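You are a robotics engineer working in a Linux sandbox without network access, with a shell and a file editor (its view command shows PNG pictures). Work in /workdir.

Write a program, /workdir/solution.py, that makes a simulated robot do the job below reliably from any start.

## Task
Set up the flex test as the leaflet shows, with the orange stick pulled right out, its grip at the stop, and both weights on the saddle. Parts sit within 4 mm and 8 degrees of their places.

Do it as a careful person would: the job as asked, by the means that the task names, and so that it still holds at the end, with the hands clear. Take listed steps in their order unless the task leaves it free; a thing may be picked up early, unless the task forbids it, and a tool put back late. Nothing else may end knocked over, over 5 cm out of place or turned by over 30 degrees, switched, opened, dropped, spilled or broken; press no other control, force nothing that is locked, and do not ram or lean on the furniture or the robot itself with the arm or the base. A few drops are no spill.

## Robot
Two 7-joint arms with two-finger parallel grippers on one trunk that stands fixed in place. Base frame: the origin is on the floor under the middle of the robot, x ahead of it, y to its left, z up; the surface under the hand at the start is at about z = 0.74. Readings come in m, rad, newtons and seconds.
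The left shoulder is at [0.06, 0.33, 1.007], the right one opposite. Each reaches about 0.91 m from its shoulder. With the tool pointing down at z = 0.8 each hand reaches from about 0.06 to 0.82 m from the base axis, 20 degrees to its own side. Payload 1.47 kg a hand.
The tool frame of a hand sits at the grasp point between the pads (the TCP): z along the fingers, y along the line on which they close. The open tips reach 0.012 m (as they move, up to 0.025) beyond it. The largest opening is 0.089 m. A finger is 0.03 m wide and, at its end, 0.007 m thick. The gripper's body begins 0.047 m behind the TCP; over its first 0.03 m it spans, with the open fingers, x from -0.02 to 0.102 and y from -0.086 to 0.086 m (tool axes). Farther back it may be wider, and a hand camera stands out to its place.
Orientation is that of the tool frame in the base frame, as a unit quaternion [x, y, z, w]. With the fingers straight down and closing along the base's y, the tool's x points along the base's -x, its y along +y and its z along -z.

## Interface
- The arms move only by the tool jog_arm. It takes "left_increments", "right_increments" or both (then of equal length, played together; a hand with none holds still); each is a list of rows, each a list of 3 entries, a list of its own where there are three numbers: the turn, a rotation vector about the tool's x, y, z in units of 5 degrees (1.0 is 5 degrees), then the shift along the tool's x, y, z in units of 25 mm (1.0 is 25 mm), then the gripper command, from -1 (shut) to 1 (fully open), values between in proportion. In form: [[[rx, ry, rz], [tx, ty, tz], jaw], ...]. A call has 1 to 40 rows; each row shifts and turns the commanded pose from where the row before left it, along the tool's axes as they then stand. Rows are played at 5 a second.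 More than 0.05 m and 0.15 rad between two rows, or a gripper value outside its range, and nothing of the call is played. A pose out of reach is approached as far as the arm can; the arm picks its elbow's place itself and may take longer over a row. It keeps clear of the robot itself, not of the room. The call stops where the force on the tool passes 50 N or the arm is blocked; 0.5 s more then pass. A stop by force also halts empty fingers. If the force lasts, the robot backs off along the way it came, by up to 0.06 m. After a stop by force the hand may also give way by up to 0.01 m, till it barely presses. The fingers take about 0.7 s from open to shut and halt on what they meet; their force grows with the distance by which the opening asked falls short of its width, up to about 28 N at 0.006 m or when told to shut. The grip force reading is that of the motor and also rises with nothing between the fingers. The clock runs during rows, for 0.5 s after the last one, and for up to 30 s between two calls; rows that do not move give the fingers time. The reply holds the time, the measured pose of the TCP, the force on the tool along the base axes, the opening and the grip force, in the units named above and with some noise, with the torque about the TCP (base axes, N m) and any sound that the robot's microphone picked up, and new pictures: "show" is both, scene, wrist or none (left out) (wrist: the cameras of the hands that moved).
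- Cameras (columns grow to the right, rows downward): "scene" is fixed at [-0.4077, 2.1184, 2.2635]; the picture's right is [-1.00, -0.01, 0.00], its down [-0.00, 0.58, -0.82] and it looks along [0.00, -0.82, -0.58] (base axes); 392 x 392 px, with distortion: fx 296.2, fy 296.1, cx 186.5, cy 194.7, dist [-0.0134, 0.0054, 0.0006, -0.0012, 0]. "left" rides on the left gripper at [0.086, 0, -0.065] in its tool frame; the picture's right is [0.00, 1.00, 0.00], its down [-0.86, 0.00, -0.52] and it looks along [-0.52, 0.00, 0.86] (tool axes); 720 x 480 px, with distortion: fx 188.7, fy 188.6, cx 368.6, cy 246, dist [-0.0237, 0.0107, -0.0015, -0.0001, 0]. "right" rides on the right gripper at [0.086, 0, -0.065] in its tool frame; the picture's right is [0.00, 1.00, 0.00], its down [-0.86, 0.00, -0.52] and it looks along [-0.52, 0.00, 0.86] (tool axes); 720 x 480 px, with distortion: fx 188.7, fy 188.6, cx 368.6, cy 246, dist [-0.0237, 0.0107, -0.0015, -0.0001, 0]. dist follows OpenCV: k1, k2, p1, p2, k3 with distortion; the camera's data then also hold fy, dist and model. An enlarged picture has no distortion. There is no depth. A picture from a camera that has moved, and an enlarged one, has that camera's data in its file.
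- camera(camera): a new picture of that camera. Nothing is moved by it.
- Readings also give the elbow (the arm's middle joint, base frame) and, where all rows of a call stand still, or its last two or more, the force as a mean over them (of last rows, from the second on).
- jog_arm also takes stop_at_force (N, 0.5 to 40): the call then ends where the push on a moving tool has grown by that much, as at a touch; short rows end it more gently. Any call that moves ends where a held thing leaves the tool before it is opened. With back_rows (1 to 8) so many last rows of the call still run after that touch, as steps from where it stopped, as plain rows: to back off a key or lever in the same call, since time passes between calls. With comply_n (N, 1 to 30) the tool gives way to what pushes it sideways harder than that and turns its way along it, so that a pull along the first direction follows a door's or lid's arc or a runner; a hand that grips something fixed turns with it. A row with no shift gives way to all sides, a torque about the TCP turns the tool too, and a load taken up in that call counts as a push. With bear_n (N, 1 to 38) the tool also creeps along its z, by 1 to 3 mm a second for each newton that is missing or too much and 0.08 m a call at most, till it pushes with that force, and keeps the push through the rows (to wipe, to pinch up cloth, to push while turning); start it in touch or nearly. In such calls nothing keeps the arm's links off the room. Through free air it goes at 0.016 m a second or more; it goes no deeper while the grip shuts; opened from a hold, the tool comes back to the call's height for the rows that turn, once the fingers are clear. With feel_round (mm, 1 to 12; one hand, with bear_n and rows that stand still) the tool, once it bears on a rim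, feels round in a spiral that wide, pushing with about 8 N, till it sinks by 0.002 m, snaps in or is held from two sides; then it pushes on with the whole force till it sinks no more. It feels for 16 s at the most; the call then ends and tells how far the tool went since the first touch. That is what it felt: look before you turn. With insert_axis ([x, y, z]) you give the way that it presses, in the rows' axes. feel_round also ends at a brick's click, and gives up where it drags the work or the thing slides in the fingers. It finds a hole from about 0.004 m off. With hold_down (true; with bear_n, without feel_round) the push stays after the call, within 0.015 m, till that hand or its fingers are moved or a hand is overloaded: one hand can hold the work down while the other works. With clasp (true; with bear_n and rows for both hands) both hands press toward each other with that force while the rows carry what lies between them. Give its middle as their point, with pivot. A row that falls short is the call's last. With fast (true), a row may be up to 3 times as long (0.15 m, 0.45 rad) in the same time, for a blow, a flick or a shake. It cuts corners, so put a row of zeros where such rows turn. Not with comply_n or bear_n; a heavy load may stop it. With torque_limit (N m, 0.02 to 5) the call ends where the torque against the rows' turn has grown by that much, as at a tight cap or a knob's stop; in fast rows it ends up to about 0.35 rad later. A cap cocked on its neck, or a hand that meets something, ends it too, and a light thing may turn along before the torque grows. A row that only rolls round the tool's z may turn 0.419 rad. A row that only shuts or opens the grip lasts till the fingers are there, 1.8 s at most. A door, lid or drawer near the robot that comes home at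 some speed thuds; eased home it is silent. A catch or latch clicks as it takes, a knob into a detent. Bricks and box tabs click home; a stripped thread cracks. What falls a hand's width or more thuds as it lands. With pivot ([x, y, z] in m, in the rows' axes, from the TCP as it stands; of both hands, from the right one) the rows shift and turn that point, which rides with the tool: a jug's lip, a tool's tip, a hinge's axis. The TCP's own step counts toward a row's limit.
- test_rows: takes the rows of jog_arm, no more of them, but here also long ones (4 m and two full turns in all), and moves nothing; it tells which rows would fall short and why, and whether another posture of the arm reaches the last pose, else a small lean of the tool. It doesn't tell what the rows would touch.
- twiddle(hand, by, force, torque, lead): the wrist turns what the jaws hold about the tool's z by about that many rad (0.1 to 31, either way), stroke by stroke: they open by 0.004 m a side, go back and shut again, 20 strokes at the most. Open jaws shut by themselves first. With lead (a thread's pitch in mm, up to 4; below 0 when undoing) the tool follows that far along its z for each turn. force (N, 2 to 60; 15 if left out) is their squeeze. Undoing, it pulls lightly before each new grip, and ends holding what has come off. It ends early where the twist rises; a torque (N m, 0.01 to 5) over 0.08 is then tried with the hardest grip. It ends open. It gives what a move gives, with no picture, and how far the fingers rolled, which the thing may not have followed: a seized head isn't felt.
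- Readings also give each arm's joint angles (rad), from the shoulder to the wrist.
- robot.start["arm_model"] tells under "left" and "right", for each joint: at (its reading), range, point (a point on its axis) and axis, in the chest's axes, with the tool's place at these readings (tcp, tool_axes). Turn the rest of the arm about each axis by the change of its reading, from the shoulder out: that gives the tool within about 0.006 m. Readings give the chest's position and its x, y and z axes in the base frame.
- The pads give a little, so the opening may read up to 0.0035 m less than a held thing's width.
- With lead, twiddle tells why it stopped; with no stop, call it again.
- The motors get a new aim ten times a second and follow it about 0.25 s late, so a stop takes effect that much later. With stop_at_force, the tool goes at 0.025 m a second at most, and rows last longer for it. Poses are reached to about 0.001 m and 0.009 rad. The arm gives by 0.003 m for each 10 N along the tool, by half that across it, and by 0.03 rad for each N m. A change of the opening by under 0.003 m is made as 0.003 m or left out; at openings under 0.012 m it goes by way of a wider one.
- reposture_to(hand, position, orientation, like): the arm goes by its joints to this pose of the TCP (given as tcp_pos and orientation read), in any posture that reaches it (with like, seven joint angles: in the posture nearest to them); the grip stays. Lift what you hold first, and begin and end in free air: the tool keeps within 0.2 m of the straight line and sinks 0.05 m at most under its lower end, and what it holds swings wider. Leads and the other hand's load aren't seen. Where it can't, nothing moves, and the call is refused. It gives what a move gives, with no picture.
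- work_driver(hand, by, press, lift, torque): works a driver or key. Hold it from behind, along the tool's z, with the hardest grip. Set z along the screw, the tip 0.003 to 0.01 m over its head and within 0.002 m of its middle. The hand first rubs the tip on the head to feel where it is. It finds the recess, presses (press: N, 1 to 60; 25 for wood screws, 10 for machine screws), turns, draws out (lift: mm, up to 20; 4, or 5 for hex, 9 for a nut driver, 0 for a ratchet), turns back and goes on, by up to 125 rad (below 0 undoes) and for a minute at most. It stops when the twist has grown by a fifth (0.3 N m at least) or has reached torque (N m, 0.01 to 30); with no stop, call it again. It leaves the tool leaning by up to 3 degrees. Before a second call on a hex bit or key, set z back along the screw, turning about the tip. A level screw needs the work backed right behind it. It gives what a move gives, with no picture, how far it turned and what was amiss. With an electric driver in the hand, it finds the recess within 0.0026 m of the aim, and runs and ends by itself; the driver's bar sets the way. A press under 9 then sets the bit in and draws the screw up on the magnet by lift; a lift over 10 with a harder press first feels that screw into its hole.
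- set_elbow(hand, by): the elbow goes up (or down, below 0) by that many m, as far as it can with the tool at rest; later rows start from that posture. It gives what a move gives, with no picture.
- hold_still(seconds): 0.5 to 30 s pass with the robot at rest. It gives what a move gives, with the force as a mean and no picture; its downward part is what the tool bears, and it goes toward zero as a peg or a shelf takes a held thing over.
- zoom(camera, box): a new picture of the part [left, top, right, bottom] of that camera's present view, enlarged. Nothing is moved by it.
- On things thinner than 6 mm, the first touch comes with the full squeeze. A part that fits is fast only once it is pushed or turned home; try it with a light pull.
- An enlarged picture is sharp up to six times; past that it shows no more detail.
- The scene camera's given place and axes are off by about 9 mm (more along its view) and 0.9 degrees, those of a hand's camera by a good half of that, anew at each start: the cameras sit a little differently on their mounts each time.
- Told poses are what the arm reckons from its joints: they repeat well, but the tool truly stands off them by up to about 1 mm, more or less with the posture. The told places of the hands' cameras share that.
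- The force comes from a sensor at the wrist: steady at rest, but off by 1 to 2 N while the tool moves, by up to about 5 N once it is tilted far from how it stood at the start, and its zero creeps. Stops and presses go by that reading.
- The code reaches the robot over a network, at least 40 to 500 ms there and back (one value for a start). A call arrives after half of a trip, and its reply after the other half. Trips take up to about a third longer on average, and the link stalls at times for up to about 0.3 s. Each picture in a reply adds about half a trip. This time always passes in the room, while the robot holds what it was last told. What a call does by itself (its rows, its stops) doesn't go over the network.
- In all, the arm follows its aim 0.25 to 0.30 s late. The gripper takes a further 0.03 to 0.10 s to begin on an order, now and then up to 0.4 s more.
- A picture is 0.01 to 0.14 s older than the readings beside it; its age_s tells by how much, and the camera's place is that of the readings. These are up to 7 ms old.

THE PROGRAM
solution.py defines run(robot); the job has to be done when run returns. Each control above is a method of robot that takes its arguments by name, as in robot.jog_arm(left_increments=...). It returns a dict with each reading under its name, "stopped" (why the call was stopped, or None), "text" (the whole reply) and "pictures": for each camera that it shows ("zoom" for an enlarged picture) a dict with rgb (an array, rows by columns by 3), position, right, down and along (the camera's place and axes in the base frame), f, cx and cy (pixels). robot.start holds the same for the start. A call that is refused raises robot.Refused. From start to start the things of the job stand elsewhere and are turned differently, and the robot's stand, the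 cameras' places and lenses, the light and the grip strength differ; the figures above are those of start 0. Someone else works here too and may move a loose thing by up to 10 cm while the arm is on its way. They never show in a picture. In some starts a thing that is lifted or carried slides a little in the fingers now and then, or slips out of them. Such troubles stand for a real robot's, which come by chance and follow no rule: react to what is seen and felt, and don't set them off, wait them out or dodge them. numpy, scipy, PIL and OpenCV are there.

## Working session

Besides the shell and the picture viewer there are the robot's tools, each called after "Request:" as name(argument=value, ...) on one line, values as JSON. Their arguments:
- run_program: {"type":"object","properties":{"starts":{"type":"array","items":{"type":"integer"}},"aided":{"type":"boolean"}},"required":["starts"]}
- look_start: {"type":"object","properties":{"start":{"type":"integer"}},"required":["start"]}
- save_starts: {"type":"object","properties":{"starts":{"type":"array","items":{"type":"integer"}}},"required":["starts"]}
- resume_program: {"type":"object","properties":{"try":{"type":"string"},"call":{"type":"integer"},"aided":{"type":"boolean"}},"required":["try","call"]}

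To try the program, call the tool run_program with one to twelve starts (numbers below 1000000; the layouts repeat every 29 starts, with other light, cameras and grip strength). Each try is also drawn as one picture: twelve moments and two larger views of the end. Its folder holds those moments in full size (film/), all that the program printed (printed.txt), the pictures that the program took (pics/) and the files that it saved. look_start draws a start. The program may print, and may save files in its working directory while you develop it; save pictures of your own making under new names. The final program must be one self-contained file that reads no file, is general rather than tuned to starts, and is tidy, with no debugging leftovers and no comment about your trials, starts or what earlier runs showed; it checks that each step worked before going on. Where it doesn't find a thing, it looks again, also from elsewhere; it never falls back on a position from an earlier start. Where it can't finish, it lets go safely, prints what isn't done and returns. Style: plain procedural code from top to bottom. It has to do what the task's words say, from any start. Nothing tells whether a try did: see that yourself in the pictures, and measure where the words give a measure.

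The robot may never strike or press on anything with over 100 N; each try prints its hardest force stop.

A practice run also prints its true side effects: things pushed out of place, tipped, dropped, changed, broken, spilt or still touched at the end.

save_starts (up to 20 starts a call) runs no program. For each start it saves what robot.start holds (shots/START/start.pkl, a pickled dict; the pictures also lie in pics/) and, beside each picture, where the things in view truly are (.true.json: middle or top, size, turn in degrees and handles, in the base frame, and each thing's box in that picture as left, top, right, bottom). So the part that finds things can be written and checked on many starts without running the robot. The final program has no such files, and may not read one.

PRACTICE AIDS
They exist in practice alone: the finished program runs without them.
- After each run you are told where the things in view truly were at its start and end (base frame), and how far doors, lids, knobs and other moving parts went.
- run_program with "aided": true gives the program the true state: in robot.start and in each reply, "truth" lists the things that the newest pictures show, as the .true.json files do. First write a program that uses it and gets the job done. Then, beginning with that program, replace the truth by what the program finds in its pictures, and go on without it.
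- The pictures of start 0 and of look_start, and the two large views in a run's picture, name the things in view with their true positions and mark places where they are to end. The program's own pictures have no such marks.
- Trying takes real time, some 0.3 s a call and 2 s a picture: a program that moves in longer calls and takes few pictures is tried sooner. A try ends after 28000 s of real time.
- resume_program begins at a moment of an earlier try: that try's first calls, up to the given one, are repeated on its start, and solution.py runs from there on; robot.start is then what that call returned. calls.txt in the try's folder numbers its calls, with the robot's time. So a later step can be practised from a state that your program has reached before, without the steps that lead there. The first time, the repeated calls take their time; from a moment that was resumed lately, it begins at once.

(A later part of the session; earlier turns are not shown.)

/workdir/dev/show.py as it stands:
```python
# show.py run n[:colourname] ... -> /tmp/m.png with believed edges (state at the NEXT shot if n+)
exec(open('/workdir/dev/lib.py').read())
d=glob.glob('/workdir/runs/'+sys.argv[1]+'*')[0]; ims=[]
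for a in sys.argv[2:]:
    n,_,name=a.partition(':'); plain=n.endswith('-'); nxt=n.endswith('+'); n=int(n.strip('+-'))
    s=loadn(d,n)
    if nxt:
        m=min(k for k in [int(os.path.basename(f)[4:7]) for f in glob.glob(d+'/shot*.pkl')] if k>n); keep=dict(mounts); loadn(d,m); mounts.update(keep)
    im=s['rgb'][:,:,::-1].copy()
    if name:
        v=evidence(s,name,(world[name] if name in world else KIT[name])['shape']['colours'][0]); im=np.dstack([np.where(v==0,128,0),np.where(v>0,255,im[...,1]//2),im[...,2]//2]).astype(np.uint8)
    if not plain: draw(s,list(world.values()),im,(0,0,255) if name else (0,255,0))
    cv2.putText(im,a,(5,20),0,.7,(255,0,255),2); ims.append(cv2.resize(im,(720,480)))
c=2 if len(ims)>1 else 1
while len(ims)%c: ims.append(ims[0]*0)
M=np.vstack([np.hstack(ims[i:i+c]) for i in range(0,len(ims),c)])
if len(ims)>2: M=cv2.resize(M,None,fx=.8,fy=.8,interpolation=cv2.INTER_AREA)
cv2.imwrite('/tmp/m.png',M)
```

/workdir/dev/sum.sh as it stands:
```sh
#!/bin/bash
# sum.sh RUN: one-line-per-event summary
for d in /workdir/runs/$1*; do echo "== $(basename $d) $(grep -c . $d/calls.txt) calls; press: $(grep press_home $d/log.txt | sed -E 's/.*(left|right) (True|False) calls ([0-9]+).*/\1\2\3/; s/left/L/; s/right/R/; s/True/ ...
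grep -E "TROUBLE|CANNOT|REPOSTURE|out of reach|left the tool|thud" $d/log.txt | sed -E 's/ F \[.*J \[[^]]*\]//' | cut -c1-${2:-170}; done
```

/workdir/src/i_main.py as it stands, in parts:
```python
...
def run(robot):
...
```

Request:
run_program(starts=[0,3,4,6,7,8,9,10,11,12], aided=true)

```text
start 0: the program ran to its end; ended at 1052 s after 723 calls; force stops 0; side effects: none; picture: runs/023_start0/film.png
truly, at the start (base frame, m): flex test bed middle [0.566, 0.121, 0.797], turned -98.0 degrees; orange test stick middle [0.628, 0.491, 0.775], turned 6.0 degrees; grip rest middle [0.578, -0.206, 0.77], turned 23.0 degrees; tip rest middle [0.571, -0.275, 0.771], turned -92.0 degrees; load saddle middle [0.68, -0.213, 0.777], turned 20.0 degrees; disc weight middle [0.496, -0.181, 0.757], turned 180.0 degrees; disc weight middle [0.376, -0.328, 0.748], turned 118.0 degrees
truly, at the end (base frame, m): flex test bed middle [0.566, 0.121, 0.797], turned -98.0 degrees; orange test stick middle [0.585, 0.253, 0.802], turned -98.0 degrees; grip rest middle [0.592, 0.304, 0.781], turned -98.0 degrees; tip rest middle [0.537, -0.081, 0.782], turned -98.0 degrees; load saddle middle [0.68, -0.213, 0.777], turned 20.0 degrees; disc weight middle [0.496, -0.181, 0.757], turned 180.0 degrees; disc weight middle [0.376, -0.328, 0.748], turned 118.0 degrees; stick board middle [0.654, 0.493, 0.756], turned -84.0 degrees; folded blue t-shirt middle [0.403, 0.906, 0.769], turned -89.0 degrees; folded blue t-shirt middle [0.42, 0.911, 0.749], turned -91.0 degrees
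truly, parts that move: orange test stick middle section slides from 0 (shut) to 120 (open) mm: 0 at the start, 0 to 120 on the way, 120 at the end; orange test stick tip section slides from 0 (shut) to 120 (open) mm: 0 at the start, 0 to 120 on the way, 120 at the end
Trouble with the grip rest: the left hand met something
Trouble with the saddle: the saddle slipped out of the right hand
Trouble with the saddle: not found: bed
Trouble with the saddle: not found: bed
Trouble with the saddle: not found: bed
Trouble with the saddle: not found: bed
Trouble with the saddle: not found: bed
Trouble with the saddle: not found: bed
Trouble with the saddle: not found: bed
Stopping: gave up on the saddle
Not in place: saddle, first weight, second weight

start 3: the program ran to its end; ended at 961 s after 667 calls; force stops 0; side effects: none; picture: runs/023_start3/film.png
truly, at the start (base frame, m): flex test bed middle [0.607, 0.208, 0.797], turned -89.0 degrees; orange test stick middle [0.62, 0.552, 0.775], turned 2.0 degrees; grip rest middle [0.6, -0.1, 0.77], turned -90.0 degrees; tip rest middle [0.604, -0.151, 0.771], turned 83.0 degrees; load saddle middle [0.731, -0.047, 0.775], turned 145.0 degrees; disc weight middle [0.38, 0.03, 0.748], turned -42.0 degrees; disc weight middle [0.478, -0.178, 0.757], turned -169.0 degrees
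truly, at the end (base frame, m): flex test bed middle [0.607, 0.208, 0.797], turned -89.0 degrees; orange test stick middle [0.605, 0.341, 0.802], turned -89.0 degrees; grip rest middle [0.604, 0.393, 0.781], turned 91.0 degrees; tip rest middle [0.611, 0.003, 0.782], turned 92.0 degrees; load saddle middle [0.46, 0.12, 0.768], turned 91.0 degrees; disc weight middle [0.478, -0.178, 0.757], turned -169.0 degrees; stick board middle [0.645, 0.553, 0.756], turned -88.0 degrees
truly, parts that move: orange test stick middle section slides from 0 (shut) to 120 (open) mm: 0 at the start, 0 to 120 on the way, 120 at the end; orange test stick tip section slides from 0 (shut) to 120 (open) mm: 0 at the start, 0 to 120 on the way, 120 at the end
Trouble with the saddle: the saddle cannot be made out between the fingers
Trouble with the saddle: not found: bed
Trouble with the saddle: not found: bed
Trouble with the saddle: not found: bed
Trouble with the saddle: not found: bed
Trouble with the saddle: not found: bed
Trouble with the saddle: not found: bed
Trouble with the saddle: not found: bed
Stopping: gave up on the saddle
Not in place: saddle, first weight, second weight

start 4: the program ran to its end; ended at 430 s after 249 calls; force stops 0; side effects: none; picture: runs/023_start4/film.png
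truly, at the start (base frame, m): flex test bed middle [0.594, 0.211, 0.797], turned -91.0 degrees; orange test stick middle [0.583, 0.566, 0.775], turned 6.0 degrees; grip rest middle [0.617, -0.14, 0.77], turned -87.0 degrees; tip rest middle [0.6, -0.18, 0.771], turned -90.0 degrees; load saddle middle [0.742, -0.133, 0.777], turned -175.0 degrees; disc weight middle [0.454, 0.083, 0.748], turned 99.0 degrees; disc weight middle [0.487, -0.209, 0.757], turned -163.0 degrees; flex test leaflet middle [0.81, 0.17, 0.873], turned -92.0 degrees
truly, at the end (base frame, m): flex test bed middle [0.594, 0.211, 0.797], turned -91.0 degrees; orange test stick middle [0.596, 0.343, 0.802], turned -91.0 degrees; grip rest middle [0.597, 0.396, 0.781], turned 89.0 degrees; tip rest middle [0.591, 0.006, 0.782], turned -91.0 degrees; load saddle middle [0.594, 0.191, 0.837], turned 89.0 degrees; disc weight middle [0.595, 0.191, 0.847], turned 143.0 degrees; disc weight middle [0.594, 0.19, 0.831], turned -133.0 degrees; stick board middle [0.608, 0.568, 0.756], turned -84.0 degrees
truly, parts that move: orange test stick middle section slides from 0 (shut) to 120 (open) mm: 0 at the start, 0 to 120 on the way, 120 at the end; orange test stick tip section slides from 0 (shut) to 120 (open) mm: 0 at the start, 0 to 120 on the way, 120 at the end
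The flex test is set up.

start 6: the program ran to its end; ended at 858 s after 661 calls; force stops 0; side effects: none; picture: runs/023_start6/film.png
truly, at the start (base frame, m): flex test bed middle [0.574, 0.229, 0.797], turned -96.0 degrees; orange test stick middle [0.617, 0.595, 0.775], turned 2.0 degrees; grip rest middle [0.585, -0.093, 0.77], turned -93.0 degrees; tip rest middle [0.569, -0.147, 0.771], turned 151.0 degrees; load saddle middle [0.711, -0.182, 0.777], turned -81.0 degrees; disc weight middle [0.51, -0.069, 0.757], turned 89.0 degrees; disc weight middle [0.367, -0.217, 0.748], turned 97.0 degrees; weight board middle [0.598, -0.134, 0.744], turned -93.0 degrees
truly, at the end (base frame, m): flex test bed middle [0.574, 0.229, 0.797], turned -96.0 degrees; orange test stick middle [0.588, 0.361, 0.802], turned -96.0 degrees; grip rest middle [0.594, 0.413, 0.781], turned 84.0 degrees; tip rest middle [0.553, 0.025, 0.782], turned 84.0 degrees; load saddle middle [0.573, 0.209, 0.837], turned -96.0 degrees; disc weight middle [0.51, -0.069, 0.757], turned 89.0 degrees; disc weight middle [0.367, -0.217, 0.748], turned 97.0 degrees; stick board middle [0.642, 0.596, 0.756], turned -88.0 degrees
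truly, parts that move: orange test stick middle section slides from 0 (shut) to 120 (open) mm: 0 at the start, 0 to 120 on the way, 120 at the end; orange test stick tip section slides from 0 (shut) to 120 (open) mm: 0 at the start, 0 to 120 on the way, 120 at the end
Trouble with the first weight: no hand can get at the first weight
Trouble with the first weight: not found: bed
Trouble with the first weight: not found: bed
Trouble with the first weight: not found: bed
Trouble with the first weight: no hand can get at the first weight
Trouble with the first weight: not found: bed
Trouble with the first weight: not found: bed
Trouble with the first weight: not found: bed
Stopping: gave up on the first weight
Not in place: first weight, second weight

start 7: the program ran to its end; ended at 443 s after 253 calls; force stops 0; side effects: none; picture: runs/023_start7/film.png
truly, at the start (base frame, m): flex test bed middle [0.588, 0.233, 0.797], turned -90.0 degrees; orange test stick middle [0.601, 0.593, 0.775], turned 3.0 degrees; grip rest middle [0.57, -0.092, 0.77], turned 42.0 degrees; tip rest middle [0.582, -0.171, 0.771], turned -143.0 degrees; load saddle middle [0.708, -0.066, 0.777], turned 73.0 degrees; disc weight middle [0.451, -0.046, 0.755], turned 47.0 degrees; disc weight middle [0.572, -0.262, 0.748], turned -22.0 degrees; weight board middle [0.608, -0.125, 0.744], turned -88.0 degrees; flex test leaflet middle [0.805, 0.213, 0.873], turned -87.0 degrees
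truly, at the end (base frame, m): flex test bed middle [0.588, 0.233, 0.797], turned -90.0 degrees; orange test stick middle [0.586, 0.367, 0.802], turned -90.0 degrees; grip rest middle [0.586, 0.419, 0.781], turned 90.0 degrees; tip rest middle [0.589, 0.028, 0.782], turned -90.0 degrees; load saddle middle [0.588, 0.213, 0.837], turned 91.0 degrees; disc weight middle [0.589, 0.214, 0.831], turned 116.0 degrees; disc weight middle [0.588, 0.213, 0.847], turned 38.0 degrees; stick board middle [0.626, 0.594, 0.756], turned -87.0 degrees
truly, parts that move: orange test stick middle section slides from 0 (shut) to 120 (open) mm: 0 at the start, 0 to 120 on the way, 120 at the end; orange test stick tip section slides from 0 (shut) to 120 (open) mm: 0 at the start, 0 to 120 on the way, 120 at the end
The flex test is set up.

start 8: the program ran to its end; ended at 508 s after 300 calls; force stops 0; side effects: none; picture: runs/023_start8/film.png
truly, at the start (base frame, m): flex test bed middle [0.545, 0.209, 0.797], turned -87.0 degrees; orange test stick middle [0.599, 0.555, 0.775], turned 3.0 degrees; grip rest middle [0.639, -0.103, 0.77], turned 111.0 degrees; tip rest middle [0.6, -0.18, 0.771], turned -90.0 degrees; load saddle middle [0.734, -0.069, 0.777], turned 135.0 degrees; disc weight middle [0.417, 0.025, 0.748], turned 107.0 degrees; disc weight middle [0.471, -0.168, 0.757], turned 41.0 degrees; weight board middle [0.615, -0.14, 0.744], turned -90.0 degrees
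truly, at the end (base frame, m): flex test bed middle [0.545, 0.209, 0.797], turned -87.0 degrees; orange test stick middle [0.538, 0.342, 0.802], turned -87.0 degrees; grip rest middle [0.536, 0.394, 0.781], turned -87.0 degrees; tip rest middle [0.554, 0.004, 0.782], turned -87.0 degrees; load saddle middle [0.545, 0.189, 0.837], turned 93.0 degrees; disc weight middle [0.545, 0.188, 0.831], turned 161.0 degrees; disc weight middle [0.545, 0.189, 0.847], turned 72.0 degrees; stick board middle [0.625, 0.555, 0.756], turned -87.0 degrees
truly, parts that move: orange test stick middle section slides from 0 (shut) to 120 (open) mm: 0 at the start, 0 to 120 on the way, 120 at the end; orange test stick tip section slides from 0 (shut) to 120 (open) mm: 0 at the start, 0 to 120 on the way, 120 at the end
Trouble with the stick: the stick's collars cannot be made out
The flex test is set up.

start 9: the program ran to its end; ended at 972 s after 656 calls; force stops 0; side effects: none; picture: runs/023_start9/film.png
truly, at the start (base frame, m): flex test bed middle [0.57, 0.169, 0.797], turned -87.0 degrees; orange test stick middle [0.59, 0.529, 0.775], turned -6.0 degrees; grip rest middle [0.594, -0.159, 0.77], turned -89.0 degrees; tip rest middle [0.594, -0.239, 0.771], turned -89.0 degrees; load saddle middle [0.71, -0.132, 0.777], turned -119.0 degrees; disc weight middle [0.516, -0.158, 0.757], turned 84.0 degrees; disc weight middle [0.681, -0.236, 0.757], turned -157.0 degrees; weight board middle [0.609, -0.199, 0.744], turned -89.0 degrees
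truly, at the end (base frame, m): flex test bed middle [0.57, 0.169, 0.797], turned -87.0 degrees; orange test stick middle [0.564, 0.302, 0.802], turned -87.0 degrees; grip rest middle [0.561, 0.353, 0.781], turned -87.0 degrees; tip rest middle [0.579, -0.036, 0.782], turned -87.0 degrees; load saddle middle [0.571, 0.149, 0.837], turned -88.0 degrees; disc weight middle [0.516, -0.158, 0.757], turned 84.0 degrees; disc weight middle [0.681, -0.236, 0.757], turned -157.0 degrees; stick board middle [0.615, 0.524, 0.756], turned -97.0 degrees
truly, parts that move: orange test stick middle section slides from 0 (shut) to 120 (open) mm: 0 at the start, 0 to 120 on the way, 120 at the end; orange test stick tip section slides from 0 (shut) to 120 (open) mm: 0 at the start, 0 to 120 on the way, 120 at the end
Trouble with the first weight: no hand can get at the first weight
Trouble with the first weight: not found: bed
Trouble with the first weight: no hand can get at the first weight
Trouble with the first weight: not found: bed
Trouble with the first weight: not found: bed
Trouble with the first weight: not found: bed
Trouble with the first weight: not found: bed
Trouble with the first weight: not found: bed
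Stopping: gave up on the first weight
Not in place: first weight, second weight

start 10: the program ran to its end; ended at 882 s after 686 calls; force stops 0; side effects: none; picture: runs/023_start10/film.png
truly, at the start (base frame, m): flex test bed middle [0.545, 0.225, 0.797], turned -101.0 degrees; orange test stick middle [0.608, 0.586, 0.775], turned 6.0 degrees; grip rest middle [0.62, -0.093, 0.77], turned -92.0 degrees; tip rest middle [0.617, -0.173, 0.771], turned -92.0 degrees; load saddle middle [0.735, -0.175, 0.777], turned 52.0 degrees; disc weight middle [0.524, -0.131, 0.757], turned -51.0 degrees; disc weight middle [0.567, -0.24, 0.748], turned 15.0 degrees; flex test leaflet middle [0.787, 0.256, 0.873], turned -82.0 degrees
truly, at the end (base frame, m): flex test bed middle [0.545, 0.225, 0.797], turned -101.0 degrees; orange test stick middle [0.571, 0.355, 0.802], turned -102.0 degrees; grip rest middle [0.582, 0.406, 0.781], turned -102.0 degrees; tip rest middle [0.504, 0.024, 0.782], turned -102.0 degrees; load saddle middle [0.541, 0.205, 0.837], turned 79.0 degrees; disc weight middle [0.524, -0.131, 0.757], turned -51.0 degrees; disc weight middle [0.567, -0.24, 0.748], turned 15.0 degrees; stick board middle [0.633, 0.588, 0.756], turned -84.0 degrees
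truly, parts that move: orange test stick middle section slides from 0 (shut) to 120 (open) mm: 0 at the start, 0 to 120 on the way, 120 at the end; orange test stick tip section slides from 0 (shut) to 120 (open) mm: 0 at the start, 0 to 120 on the way, 120 at the end
Trouble with the tip rest: the bed is not where it was
Trouble with the first weight: no hand can get at the first weight
Trouble with the first weight: not found: bed
Trouble with the first weight: not found: bed
Trouble with the first weight: not found: bed
Trouble with the first weight: not found: bed
Trouble with the first weight: not found: bed
Trouble with the first weight: not found: bed
Trouble with the first weight: not found: bed
Stopping: gave up on the first weight
Not in place: first weight, second weight

start 11: the program ran to its end; ended at 512 s after 353 calls; force stops 0; side effects: none; picture: runs/023_start11/film.png
truly, at the start (base frame, m): flex test bed middle [0.579, 0.219, 0.797], turned -96.0 degrees; orange test stick middle [0.582, 0.59, 0.775], turned 2.0 degrees; grip rest middle [0.602, -0.112, 0.77], turned -93.0 degrees; tip rest middle [0.58, -0.186, 0.771], turned 111.0 degrees; load saddle middle [0.702, -0.123, 0.777], turned 36.0 degrees; disc weight middle [0.512, -0.107, 0.757], turned -93.0 degrees; disc weight middle [0.496, -0.241, 0.753], turned 65.0 degrees; flex test leaflet middle [0.817, 0.224, 0.873], turned -88.0 degrees
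truly, at the end (base frame, m): flex test bed middle [0.579, 0.219, 0.797], turned -96.0 degrees; orange test stick middle [0.518, 0.356, 0.752], turned -98.0 degrees; grip rest middle [0.6, 0.403, 0.781], turned -96.0 degrees; tip rest middle [0.557, 0.016, 0.782], turned 83.0 degrees; load saddle middle [0.702, -0.123, 0.777], turned 36.0 degrees; disc weight middle [0.512, -0.107, 0.757], turned -93.0 degrees; disc weight middle [0.496, -0.241, 0.753], turned 65.0 degrees; stick board middle [0.608, 0.591, 0.756], turned -88.0 degrees
truly, parts that move: orange test stick middle section slides from 0 (shut) to 120 (open) mm: 0 at the start, 0 to 120 on the way, 119.9 at the end; orange test stick tip section slides from 0 (shut) to 120 (open) mm: 0 at the start, 0 to 120 on the way, 120 at the end
Trouble with the stick: the stick slipped out of the left hand
Trouble with the stick: the left hand cannot get at the stick
Trouble with the stick: the left hand cannot get at the stick
Trouble with the stick: the left hand cannot get at the stick
Trouble with the stick: the left hand cannot get at the stick
Trouble with the stick: the left hand cannot get at the stick
Trouble with the stick: the left hand cannot get at the stick
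Trouble with the stick: the left hand cannot get at the stick
Stopping: gave up on the stick
Not in place: stick, saddle, first weight, second weight

start 12: the program ran to its end; ended at 518 s after 453 calls; force stops 0; side effects: none; picture: runs/023_start12/film.png
truly, at the start (base frame, m): flex test bed middle [0.561, 0.228, 0.797], turned -87.0 degrees; orange test stick middle [0.612, 0.571, 0.775], turned 1.0 degrees; grip rest middle [0.612, -0.107, 0.77], turned 106.0 degrees; tip rest middle [0.588, -0.174, 0.771], turned -89.0 degrees; load saddle middle [0.726, -0.138, 0.777], turned 63.0 degrees; disc weight middle [0.477, -0.104, 0.757], turned -6.0 degrees; disc weight middle [0.643, -0.306, 0.748], turned 50.0 degrees; weight board middle [0.603, -0.134, 0.744], turned -89.0 degrees
truly, at the end (base frame, m): flex test bed middle [0.561, 0.228, 0.797], turned -87.0 degrees; orange test stick middle [0.382, 0.156, 0.752], turned -88.0 degrees; grip rest middle [0.551, 0.413, 0.781], turned 93.0 degrees; tip rest middle [0.572, 0.023, 0.782], turned -87.0 degrees; load saddle middle [0.726, -0.138, 0.777], turned 63.0 degrees; disc weight middle [0.477, -0.104, 0.757], turned -6.0 degrees; disc weight middle [0.643, -0.306, 0.748], turned 50.0 degrees; stick board middle [0.638, 0.571, 0.756], turned -89.0 degrees
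truly, parts that move: orange test stick middle section slides from 0 (shut) to 120 (open) mm: 0 at the start, 0 to 0.2 on the way, 0.2 at the end; orange test stick tip section slides from 0 (shut) to 120 (open) mm: 0 at the start, 0 to 0 on the way, 0 at the end
Trouble with the stick: the stick slipped out of the left hand
Trouble with the stick: the left hand cannot get at the stick
Trouble with the stick: the left hand cannot get at the stick
Trouble with the stick: the stick's collars cannot be made out
Trouble with the stick: the stick's collars cannot be made out
Trouble with the stick: the stick's collars cannot be made out
Trouble with the stick: the left hand cannot get at the stick
Trouble with the stick: the stick's collars cannot be made out
Stopping: gave up on the stick
Not in place: stick, saddle, first weight, second weight
```

```bash
cd /workdir && dev/sum.sh 023 150 | grep -v "not found: bed" | awk '!(/cannot get at|collars/ && s[$3$4$5$6$7$8$9]++>1)'
```

```text
== 023_start0 723 calls; press: L2 R3  gap: True 
[88.5 #51] TROUBLE in seat_part the left hand met something
[127.4 #65] REPOSTURE left [  6. -23. -39. 122. -15.  77. -56.] None [0.3595, 0.58, 1.0397]
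[384.7 #179]   jog right 7 {} [0.6795, -0.2133, 0.8024] w 0.0081 17.2 stopped in row 6 (right hand): the held thing left the tool 
[384.7 #179] TROUBLE in pick the saddle slipped out of the right hand
== 023_start10 686 calls; press: L3 R2 R3  gap: True 
[110.0 #70] TROUBLE in refit_bed the bed is not where it was
[296.3 #152] TROUBLE in plan_pick no hand can get at the first weight
[302.1 #154]   jog right 7 {} [0.5366, 0.2052, 0.9725] w 0.0724 0.1  right hand out of reach, approached as far as the arm can: row 5 (row 5: the arm 
== 023_start11 353 calls; press: L2 R2  gap: 
[94.5 #49] REPOSTURE left [  6. -23. -39. 122. -14.  76. -57.] None [0.36, 0.5799, 1.0399]
[212.3 #97]   jog left 17 {} [0.538, 0.317, 0.8973] w 0.0 23.1 stopped in row 14 (left hand): the held thing left the tool heard: thud
[212.3 #97] TROUBLE in travel the stick slipped out of the left hand
[258.3 #121] TROUBLE in take_stick the left hand cannot get at the stick
[299.6 #143] TROUBLE in take_stick the left hand cannot get at the stick
[470.7 #233] REPOSTURE left [  6. -23. -38. 122. -14.  76. -57.] None [0.3601, 0.58, 1.0397]
== 023_start12 453 calls; press: L2 R2  gap: 
[156.2 #91]   jog left 29 {} [0.359, 0.1879, 0.8536] w 0.0 22.7 stopped in row 27 (left hand): the held thing left the tool heard: thud
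[156.2 #91] TROUBLE in travel the stick slipped out of the left hand
[310.9 #186] TROUBLE in drawn_out the stick's collars cannot be made out
[361.6 #217] TROUBLE in drawn_out the stick's collars cannot be made out
== 023_start3 667 calls; press: L2 R3  gap: True 
[292.3 #132] TROUBLE in look_in_hand the saddle cannot be made out between the fingers
[710.2 #367] REPOSTURE right [  8. -30. -32. 128. -16.  78. -47.] None [0.3598, -0.5199, 1.0399]
== 023_start4 249 calls; press: L2 R2 R3 L3 L3  gap: True True 
[210.7 #97] REPOSTURE right [  9. -30. -33. 128. -16.  78. -47.] None [0.3602, -0.5198, 1.0398]
== 023_start6 661 calls; press: L2 R2 R3  gap: True 
[241.8 #123] REPOSTURE left [  6. -23. -39. 122. -15.  76. -56.] None [0.36, 0.5801, 1.0399]
[296.0 #147] TROUBLE in plan_pick no hand can get at the first weight
[535.4 #300] REPOSTURE right [  9. -30. -33. 128. -16.  78. -47.] None [0.3594, -0.5202, 1.0404]
[614.2 #352] TROUBLE in plan_pick no hand can get at the first weight
== 023_start7 253 calls; press: L4 R4 L3 L3 L2  gap: True True 
== 023_start8 300 calls; press: L2 R2 R5 L4 L4  gap: True True 
[102.0 #49] REPOSTURE left [  6. -23. -39. 122. -15.  77. -56.] None [0.3601, 0.5793, 1.0403]
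== 023_start9 656 calls; press: L2 R2 R4  gap: True 
[302.6 #142] TROUBLE in plan_pick no hand can get at the first weight
[484.3 #238] TROUBLE in plan_pick no hand can get at the first weight
[957.8 #503] REPOSTURE left [  6. -23. -39. 122. -15.  77. -57.] None [0.3595, 0.5804, 1.04]
```

```bash
cd /workdir && f(){ grep -B$3 -A0 -m1 "$2" runs/023_start$1/log.txt | sed -E 's/ J \[[^]]*\]//; s/stopped in row//' | cut -c1-190; echo; }; f 6 "no hand can" 3; grep "look_at .*weight" runs/023_start{6,9,10}/log.txt | cut -c1-190 | head -12; f 10 "bed is not where" 3;  f 0 "met something" 9; f 3 "cannot be made" 7; f 8 "TROUBLE" 4; grep -c "not found" runs/023_start3/log.txt; grep -A12 -m1 "cannot be made" runs/023_start3/log.txt | grep -v jog | cut -c1-150 | tail -5
```

```text
[296.0 #146] refit_bed at [574.  229.6 795.9] yaw -96.0 tilt 0.2 | err [ 0.   0.6 -1.1] tyaw -96.0 ttilt 0 (3.7s)
[296.0 #147] agreement    agreement 0.94 414 (0.0s)
[296.0 #147] is_seated saddle True [-0.15  0.66  1.26 -0.2   0.22  0.06] at [572.5 208.8 837.1] yaw -95.9 tilt 0.1 | err [-0.5 -0.2  0.1] tyaw -96.0 ttilt 0 (5.5s)
[296.0 #147] TROUBLE in plan_pick no hand can get at the first weight

runs/023_start6/log.txt:[28.7 #24] look_at right first weight True at [509.7 -67.9 750. ] yaw 0.0 tilt 1.6 | err [-0.3  1.1 -7. ] tyaw 89.0 ttilt 0 (1.5s)
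runs/023_start6/log.txt:[28.7 #25] look_at right second weight True at [ 364.9 -217.1  750.8] yaw -0.3 tilt 8.4 | err [-2.1 -0.1  2.8] tyaw 97.0 ttilt 0 (1.0s)
runs/023_start6/log.txt:[614.2 #351] look_at right first weight True at [509.7 -66.8 748.8] yaw 0.2 tilt 3.0 | err [-0.3  2.2 -8.2] tyaw 89.0 ttilt 0 (0.9s)
runs/023_start6/log.txt:[614.2 #352] look_at right second weight True at [ 364.8 -217.   750.9] yaw -0.3 tilt 8.7 | err [-2.2  0.   2.9] tyaw 97.0 ttilt 0 (0.7s)
runs/023_start9/log.txt:[25.6 #23] look_at right first weight True at [ 519.5 -157.3  750.1] yaw 0.1 tilt 5.0 | err [ 3.5  0.7 -6.9] tyaw 84.0 ttilt 0 (1.6s)
runs/023_start9/log.txt:[25.6 #24] look_at right second weight True at [ 682.3 -235.2  757. ] yaw 0.0 tilt 0.0 | err [1.3 0.8 0. ] tyaw -157.0 ttilt 0 (1.3s)
runs/023_start9/log.txt:[484.3 #237] look_at right first weight True at [ 519.  -157.1  751.4] yaw 0.0 tilt 0.9 | err [ 3.   0.9 -5.6] tyaw 84.0 ttilt 0 (1.6s)
runs/023_start9/log.txt:[484.3 #238] look_at right second weight True at [ 682.3 -235.5  757. ] yaw 0.0 tilt 0.0 | err [1.3 0.5 0. ] tyaw -157.0 ttilt 0 (0.9s)
runs/023_start10/log.txt:[20.7 #23] look_at right first weight True at [ 525.5 -130.7  750.5] yaw -0.0 tilt 7.4 | err [ 1.5  0.3 -6.5] tyaw -51.0 ttilt 0 (1.3s)
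runs/023_start10/log.txt:[20.7 #24] look_at right second weight True at [ 566.  -240.4  748. ] yaw -0.0 tilt 0.0 | err [-1.  -0.4  0. ] tyaw 15.0 ttilt 0 (1.0s)
[108.2 #67]   jog right 5 {} [0.5048, 0.0238, 0.8005] F [-0.1, -0.2, 0.0] w 0.04 0.2  
[110.0 #68]   jog right 6 {} [0.5054, 0.0241, 0.8584] F [0.1, -0.2, 0.0] w 0.0405 0.1  
[110.0 #70] fit_bed    score 0.65 (0.8s)
[110.0 #70] TROUBLE in refit_bed the bed is not where it was

[73.9 #43]   jog left 26 {'stop_at_force': 10, 'comply_n': 1.5} [0.5897, 0.3053, 0.8049] F [-0.7, -0.4, 2.6] w 0.026 28.1  19 (left hand): TOUCH 
[75.7 #44]   jog left 15 {'stop_at_force': 10, 'comply_n': 1.5} [0.5897, 0.3053, 0.8049] F [-0.4, -0.5, 2.7] w 0.026 27.8  6 (left hand): TOUCH 
[77.3 #45]   jog left 4 {} [0.5899, 0.3056, 0.8159] F [-0.2, -0.3, 0.1] w 0.026 27.9  
[78.5 #46]   jog left 2 {'stop_at_force': 5} [0.5889, 0.305, 0.8155] F [0.3, 0.7, -0.1] w 0.026 27.8  
[82.5 #47]   jog left 25 {'stop_at_force': 10, 'comply_n': 1.5} [0.5893, 0.3048, 0.8049] F [-0.7, 0.0, 2.4] w 0.026 27.9  17 (left hand): TOUCH 
[84.4 #48]   jog left 15 {'stop_at_force': 10, 'comply_n': 1.5} [0.5894, 0.3048, 0.8049] F [-0.5, -0.3, 2.2] w 0.026 27.3  6 (left hand): TOUCH 
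[86.0 #49]   jog left 4 {} [0.5898, 0.3049, 0.8159] F [-0.2, -0.2, 0.1] w 0.026 28.1  
[87.2 #50]   jog left 2 {'stop_at_force': 5} [0.5888, 0.3049, 0.8159] F [2.7, 0.3, 0.2] w 0.026 27.7  
[88.5 #51]   jog left 2 {'stop_at_force': 5} [0.5884, 0.3048, 0.8158] F [1.4, -0.3, 0.7] w 0.026 28.1  2 (left hand): TOUCH 
[88.5 #51] TROUBLE in seat_part the left hand met something

[278.1 #129] recognise    saddle n=3 score 0.82 (0.1s)
[278.1 #129] look_in_hand saddle grasp [  0.02   7.51  27.1  -19.17 -19.03 -88.58] at [731.7 -47.2 805.5] yaw 144.7 tilt 9.6 | err [ 0.7 -0.2 -0.5] tyaw 145.0 ttilt 9 (1.1s)
[288.7 #130]   jog right 40 {} [0.4708, 0.0474, 0.8968] F [0.1, 0.4, -1.5] w 0.0441 27.7  
[292.3 #131]   jog right 14 {} [0.5992, 0.1886, 0.9025] F [0.1, 0.4, -1.6] w 0.0441 27.9  
[292.3 #132] recognise    saddle n=3 score 0.00 (0.3s)
[292.3 #132] recognise    saddle n=360 score 0.00 (1.4s)
[292.3 #132] recognise    saddle n=931 score 0.00 (4.1s)
[292.3 #132] TROUBLE in look_in_hand the saddle cannot be made out between the fingers

[206.7 #93] recognise    stick n=175 score 0.54 (0.5s)
[206.7 #93] look_at_held_stick grasp [143.5    0.09   9.43  -0.43 -34.62   0.01] pitch 0.18 at [360.  216.4 809.6] yaw -89.7 tilt 0.3 | err [-0.  -2.6 -4.4] tyaw -90.0 ttilt 0 (1.8s)
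[210.1 #94]   jog right 7 {} [0.361, -0.0743, 0.9753] F [0.0, 0.0, -0.4] w 0.0403 0.2  
[210.1 #95] stick_from_right [-1.39 -6.76  0.24  0.23 -0.12  0.39] (0.9s)
[210.1 #95] TROUBLE in drawn_out the stick's collars cannot be made out

7
[319.6 #140] fit_bed    score 0.88 (0.4s)
[319.6 #141] fit_bed    score 0.54 (0.4s)
[319.6 #142] fit_bed    score 0.16 (0.5s)
[319.6 #143] fit_bed    score 0.44 (0.4s)
[329.8 #146] fit_bed    score 0.55 (0.9s)
```

```bash
cd /workdir && cat > dev/multi.py <<'EOF'
# multi.py run:n[+-][:name] ... -> /tmp/m.png (3 per row, small)
import sys,subprocess,cv2,numpy as np
ims=[]
for a in sys.argv[1:]:
    r,_,rest=a.partition('/')
    subprocess.run(['python3','/workdir/dev/show.py',r,rest],check=True)
    im=cv2.imread('/tmp/m.png'); cv2.putText(im,r,(5,470),0,.7,(255,0,255),2); ims.append(im)
c=2 if len(ims)<=4 else 3
while len(ims)%c: ims.append(ims[0]*0)
M=np.vstack([np.hstack(ims[i:i+c]) for i in range(0,len(ims),c)])
f=min(1,1400/M.shape[1]) if len(ims)>2 else .8
cv2.imwrite('/tmp/m.png',cv2.resize(M,None,fx=f if c==3 else .8,fy=f if c==3 else .8,interpolation=cv2.INTER_AREA))
EOF
grep -E "#(3[3-9]|4[0-2])\]" runs/023_start0/log.txt | grep -E "look_in|refit|jog" | sed -E 's/ J \[[^]]*\]//; s/stopped in row//' | cut -c1-190; python3 dev/multi.py 023_start6/24+ 023_start10/69 023_start0/40+ 023_start3/132 023_start8/95 023_start3/140- && echo ok
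```

```text
[55.4 #33]   jog left 7 {} [0.5781, -0.204, 0.8151] F [-0.4, -0.3, -0.1] w 0.026 28.1  
[55.4 #34] look_in_hand grip rest grasp [-0.11  1.94 35.11 -9.91  9.34 89.51] at [ 579.2 -206.   799.6] yaw 23.5 tilt 0.4 | err [ 0.2  1.  -1.4] tyaw 23.0 ttilt 0 (1.3s)
[62.4 #35]   jog left 25 {} [0.5912, 0.305, 0.8391] F [0.1, 0.2, 0.6] w 0.026 27.4  
[62.4 #36] look_in_hand grip rest grasp [ -0.1    2.38  37.09 -10.54  10.34  89.56] at [593.6 305.3 821.5] yaw 81.9 tilt 1.3 | err [-0.4  0.3 -1.5] tyaw 82.0 ttilt 1 (1.8s)
[62.4 #38] refit_bed at [566.1 122.1 795. ] yaw -98.0 tilt 0.1 | err [ 0.1  1.1 -2. ] tyaw -98.0 ttilt 0 (4.3s)
[66.3 #39]   jog left 5 {'stop_at_force': 5} [0.5889, 0.3063, 0.8235] F [0.1, 0.0, 0.2] w 0.026 28.0  
[67.6 #40]   jog left 2 {'stop_at_force': 5} [0.5889, 0.3051, 0.823] F [-0.2, -0.3, -0.2] w 0.026 27.6  
[67.6 #41] look_in_hand grip rest grasp [ -0.07   2.39  37.1  -10.52  10.32  89.54] at [591.7 304.7 805.9] yaw 82.2 tilt 0.4 | err [-0.3  0.7 -1.1] tyaw 82.0 ttilt 0 (1.5s)
[69.4 #42]   jog left 3 {'stop_at_force': 5} [0.5893, 0.3057, 0.8159] F [0.0, 0.0, 0.2] w 0.026 27.9  Traceback (most recent call last):
  File "/workdir/dev/show.py", line 6, in <module>
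    s=loadn(d,n)
  File "<string>", line 10, in loadn
FileNotFoundError: [Errno 2] No such file or directory: '/workdir/runs/023_start0/shot040.pkl'
Traceback (most recent call last):
  File "/workdir/dev/multi.py", line 6, in <module>
    subprocess.run(['python3','/workdir/dev/show.py',r,rest],check=True)
    ~~~~~~~~~~~~~~^^^^^^^^^^^^^^^^^^^^^^^^^^^^^^^^^^^^^^^^^^^^^^^^^^^^^^
subprocess.CalledProcessError: Command '['python3', '/workdir/dev/show.py', '023_start0', '40+']' returned non-zero exit status 1.
```

```bash
cd /workdir && sed -n '/#5[1-9]\]/p;/#6[0-9]\]/p;/#7[0-5]\]/p' runs/023_start0/log.txt | grep -v -E "recognise|fit_bed" | sed -E 's/ J \[[^]]*\]//; s/stopped in row//' | cut -c1-170 | head -14; python3 dev/multi.py 023_start6/24+ 023_start10/69 023_start0/41+ 023_start3/132 023_start8/95 023_start3/140- 2>&1 | tail -1 && echo ok
```

```text
[88.5 #51]   jog left 2 {'stop_at_force': 5} [0.5884, 0.3048, 0.8158] F [1.4, -0.3, 0.7] w 0.026 28.1  2 (left hand): TOUCH 
[88.5 #51] TROUBLE in seat_part the left hand met something
[94.2 #52]   jog left 20 {} [0.3966, 0.0208, 0.8086] F [0.0, -0.1, 0.3] w 0.026 28.3  
[96.7 #53]   jog left 23 {'stop_at_force': 3} [0.3967, 0.02, 0.7888] F [-0.1, -0.2, 0.6] w 0.026 28.3  9 (left hand): TOUCH 
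[98.7 #54]   jog left 5 {} [0.3969, 0.021, 0.7887] F [0.2, 0.1, 0.5] w 0.0403 0.1  
[100.9 #55]   jog left 7 {} [0.3963, 0.021, 0.8588] F [0.0, -0.3, 0.7] w 0.0403 0.2  
[105.3 #56]   jog left 18 {} [0.3592, 0.5793, 1.0416] F [-0.4, -0.2, 0.3] w 0.0403 0.0  
[111.1 #57]   jog left 22 {} [0.5204, 0.2407, 1.082] F [0.0, 0.1, 0.4] w 0.0403 0.1  
[111.1 #59] find ['bed'] bed at [566.9 122.2 795. ] yaw -98.1 tilt 0.1 | err [ 0.9  1.2 -2. ] tyaw -98.0 ttilt 0 known ['leaflet', 'stick', 'board', 'grip rest', 'tip res
[119.5 #60]   jog left 21 {} [0.5601, 0.3277, 0.8893] F [0.1, 0.0, 0.1] w 0.0889 0.0  
[119.5 #63] is_seated grip rest False   (4.6s)
[124.5 #64]   jog left 12 {} [0.3596, 0.5799, 1.0417] F [0.1, 0.0, 0.6] w 0.0889 0.0  
[127.4 #65] REPOSTURE left [  6. -23. -39. 122. -15.  77. -56.] None [0.3595, 0.58, 1.0397]
[133.2 #66]   jog left 22 {} [0.5195, 0.24, 1.0822] F [0.0, 0.2, 0.6] w 0.0889 0.0  
ok
```

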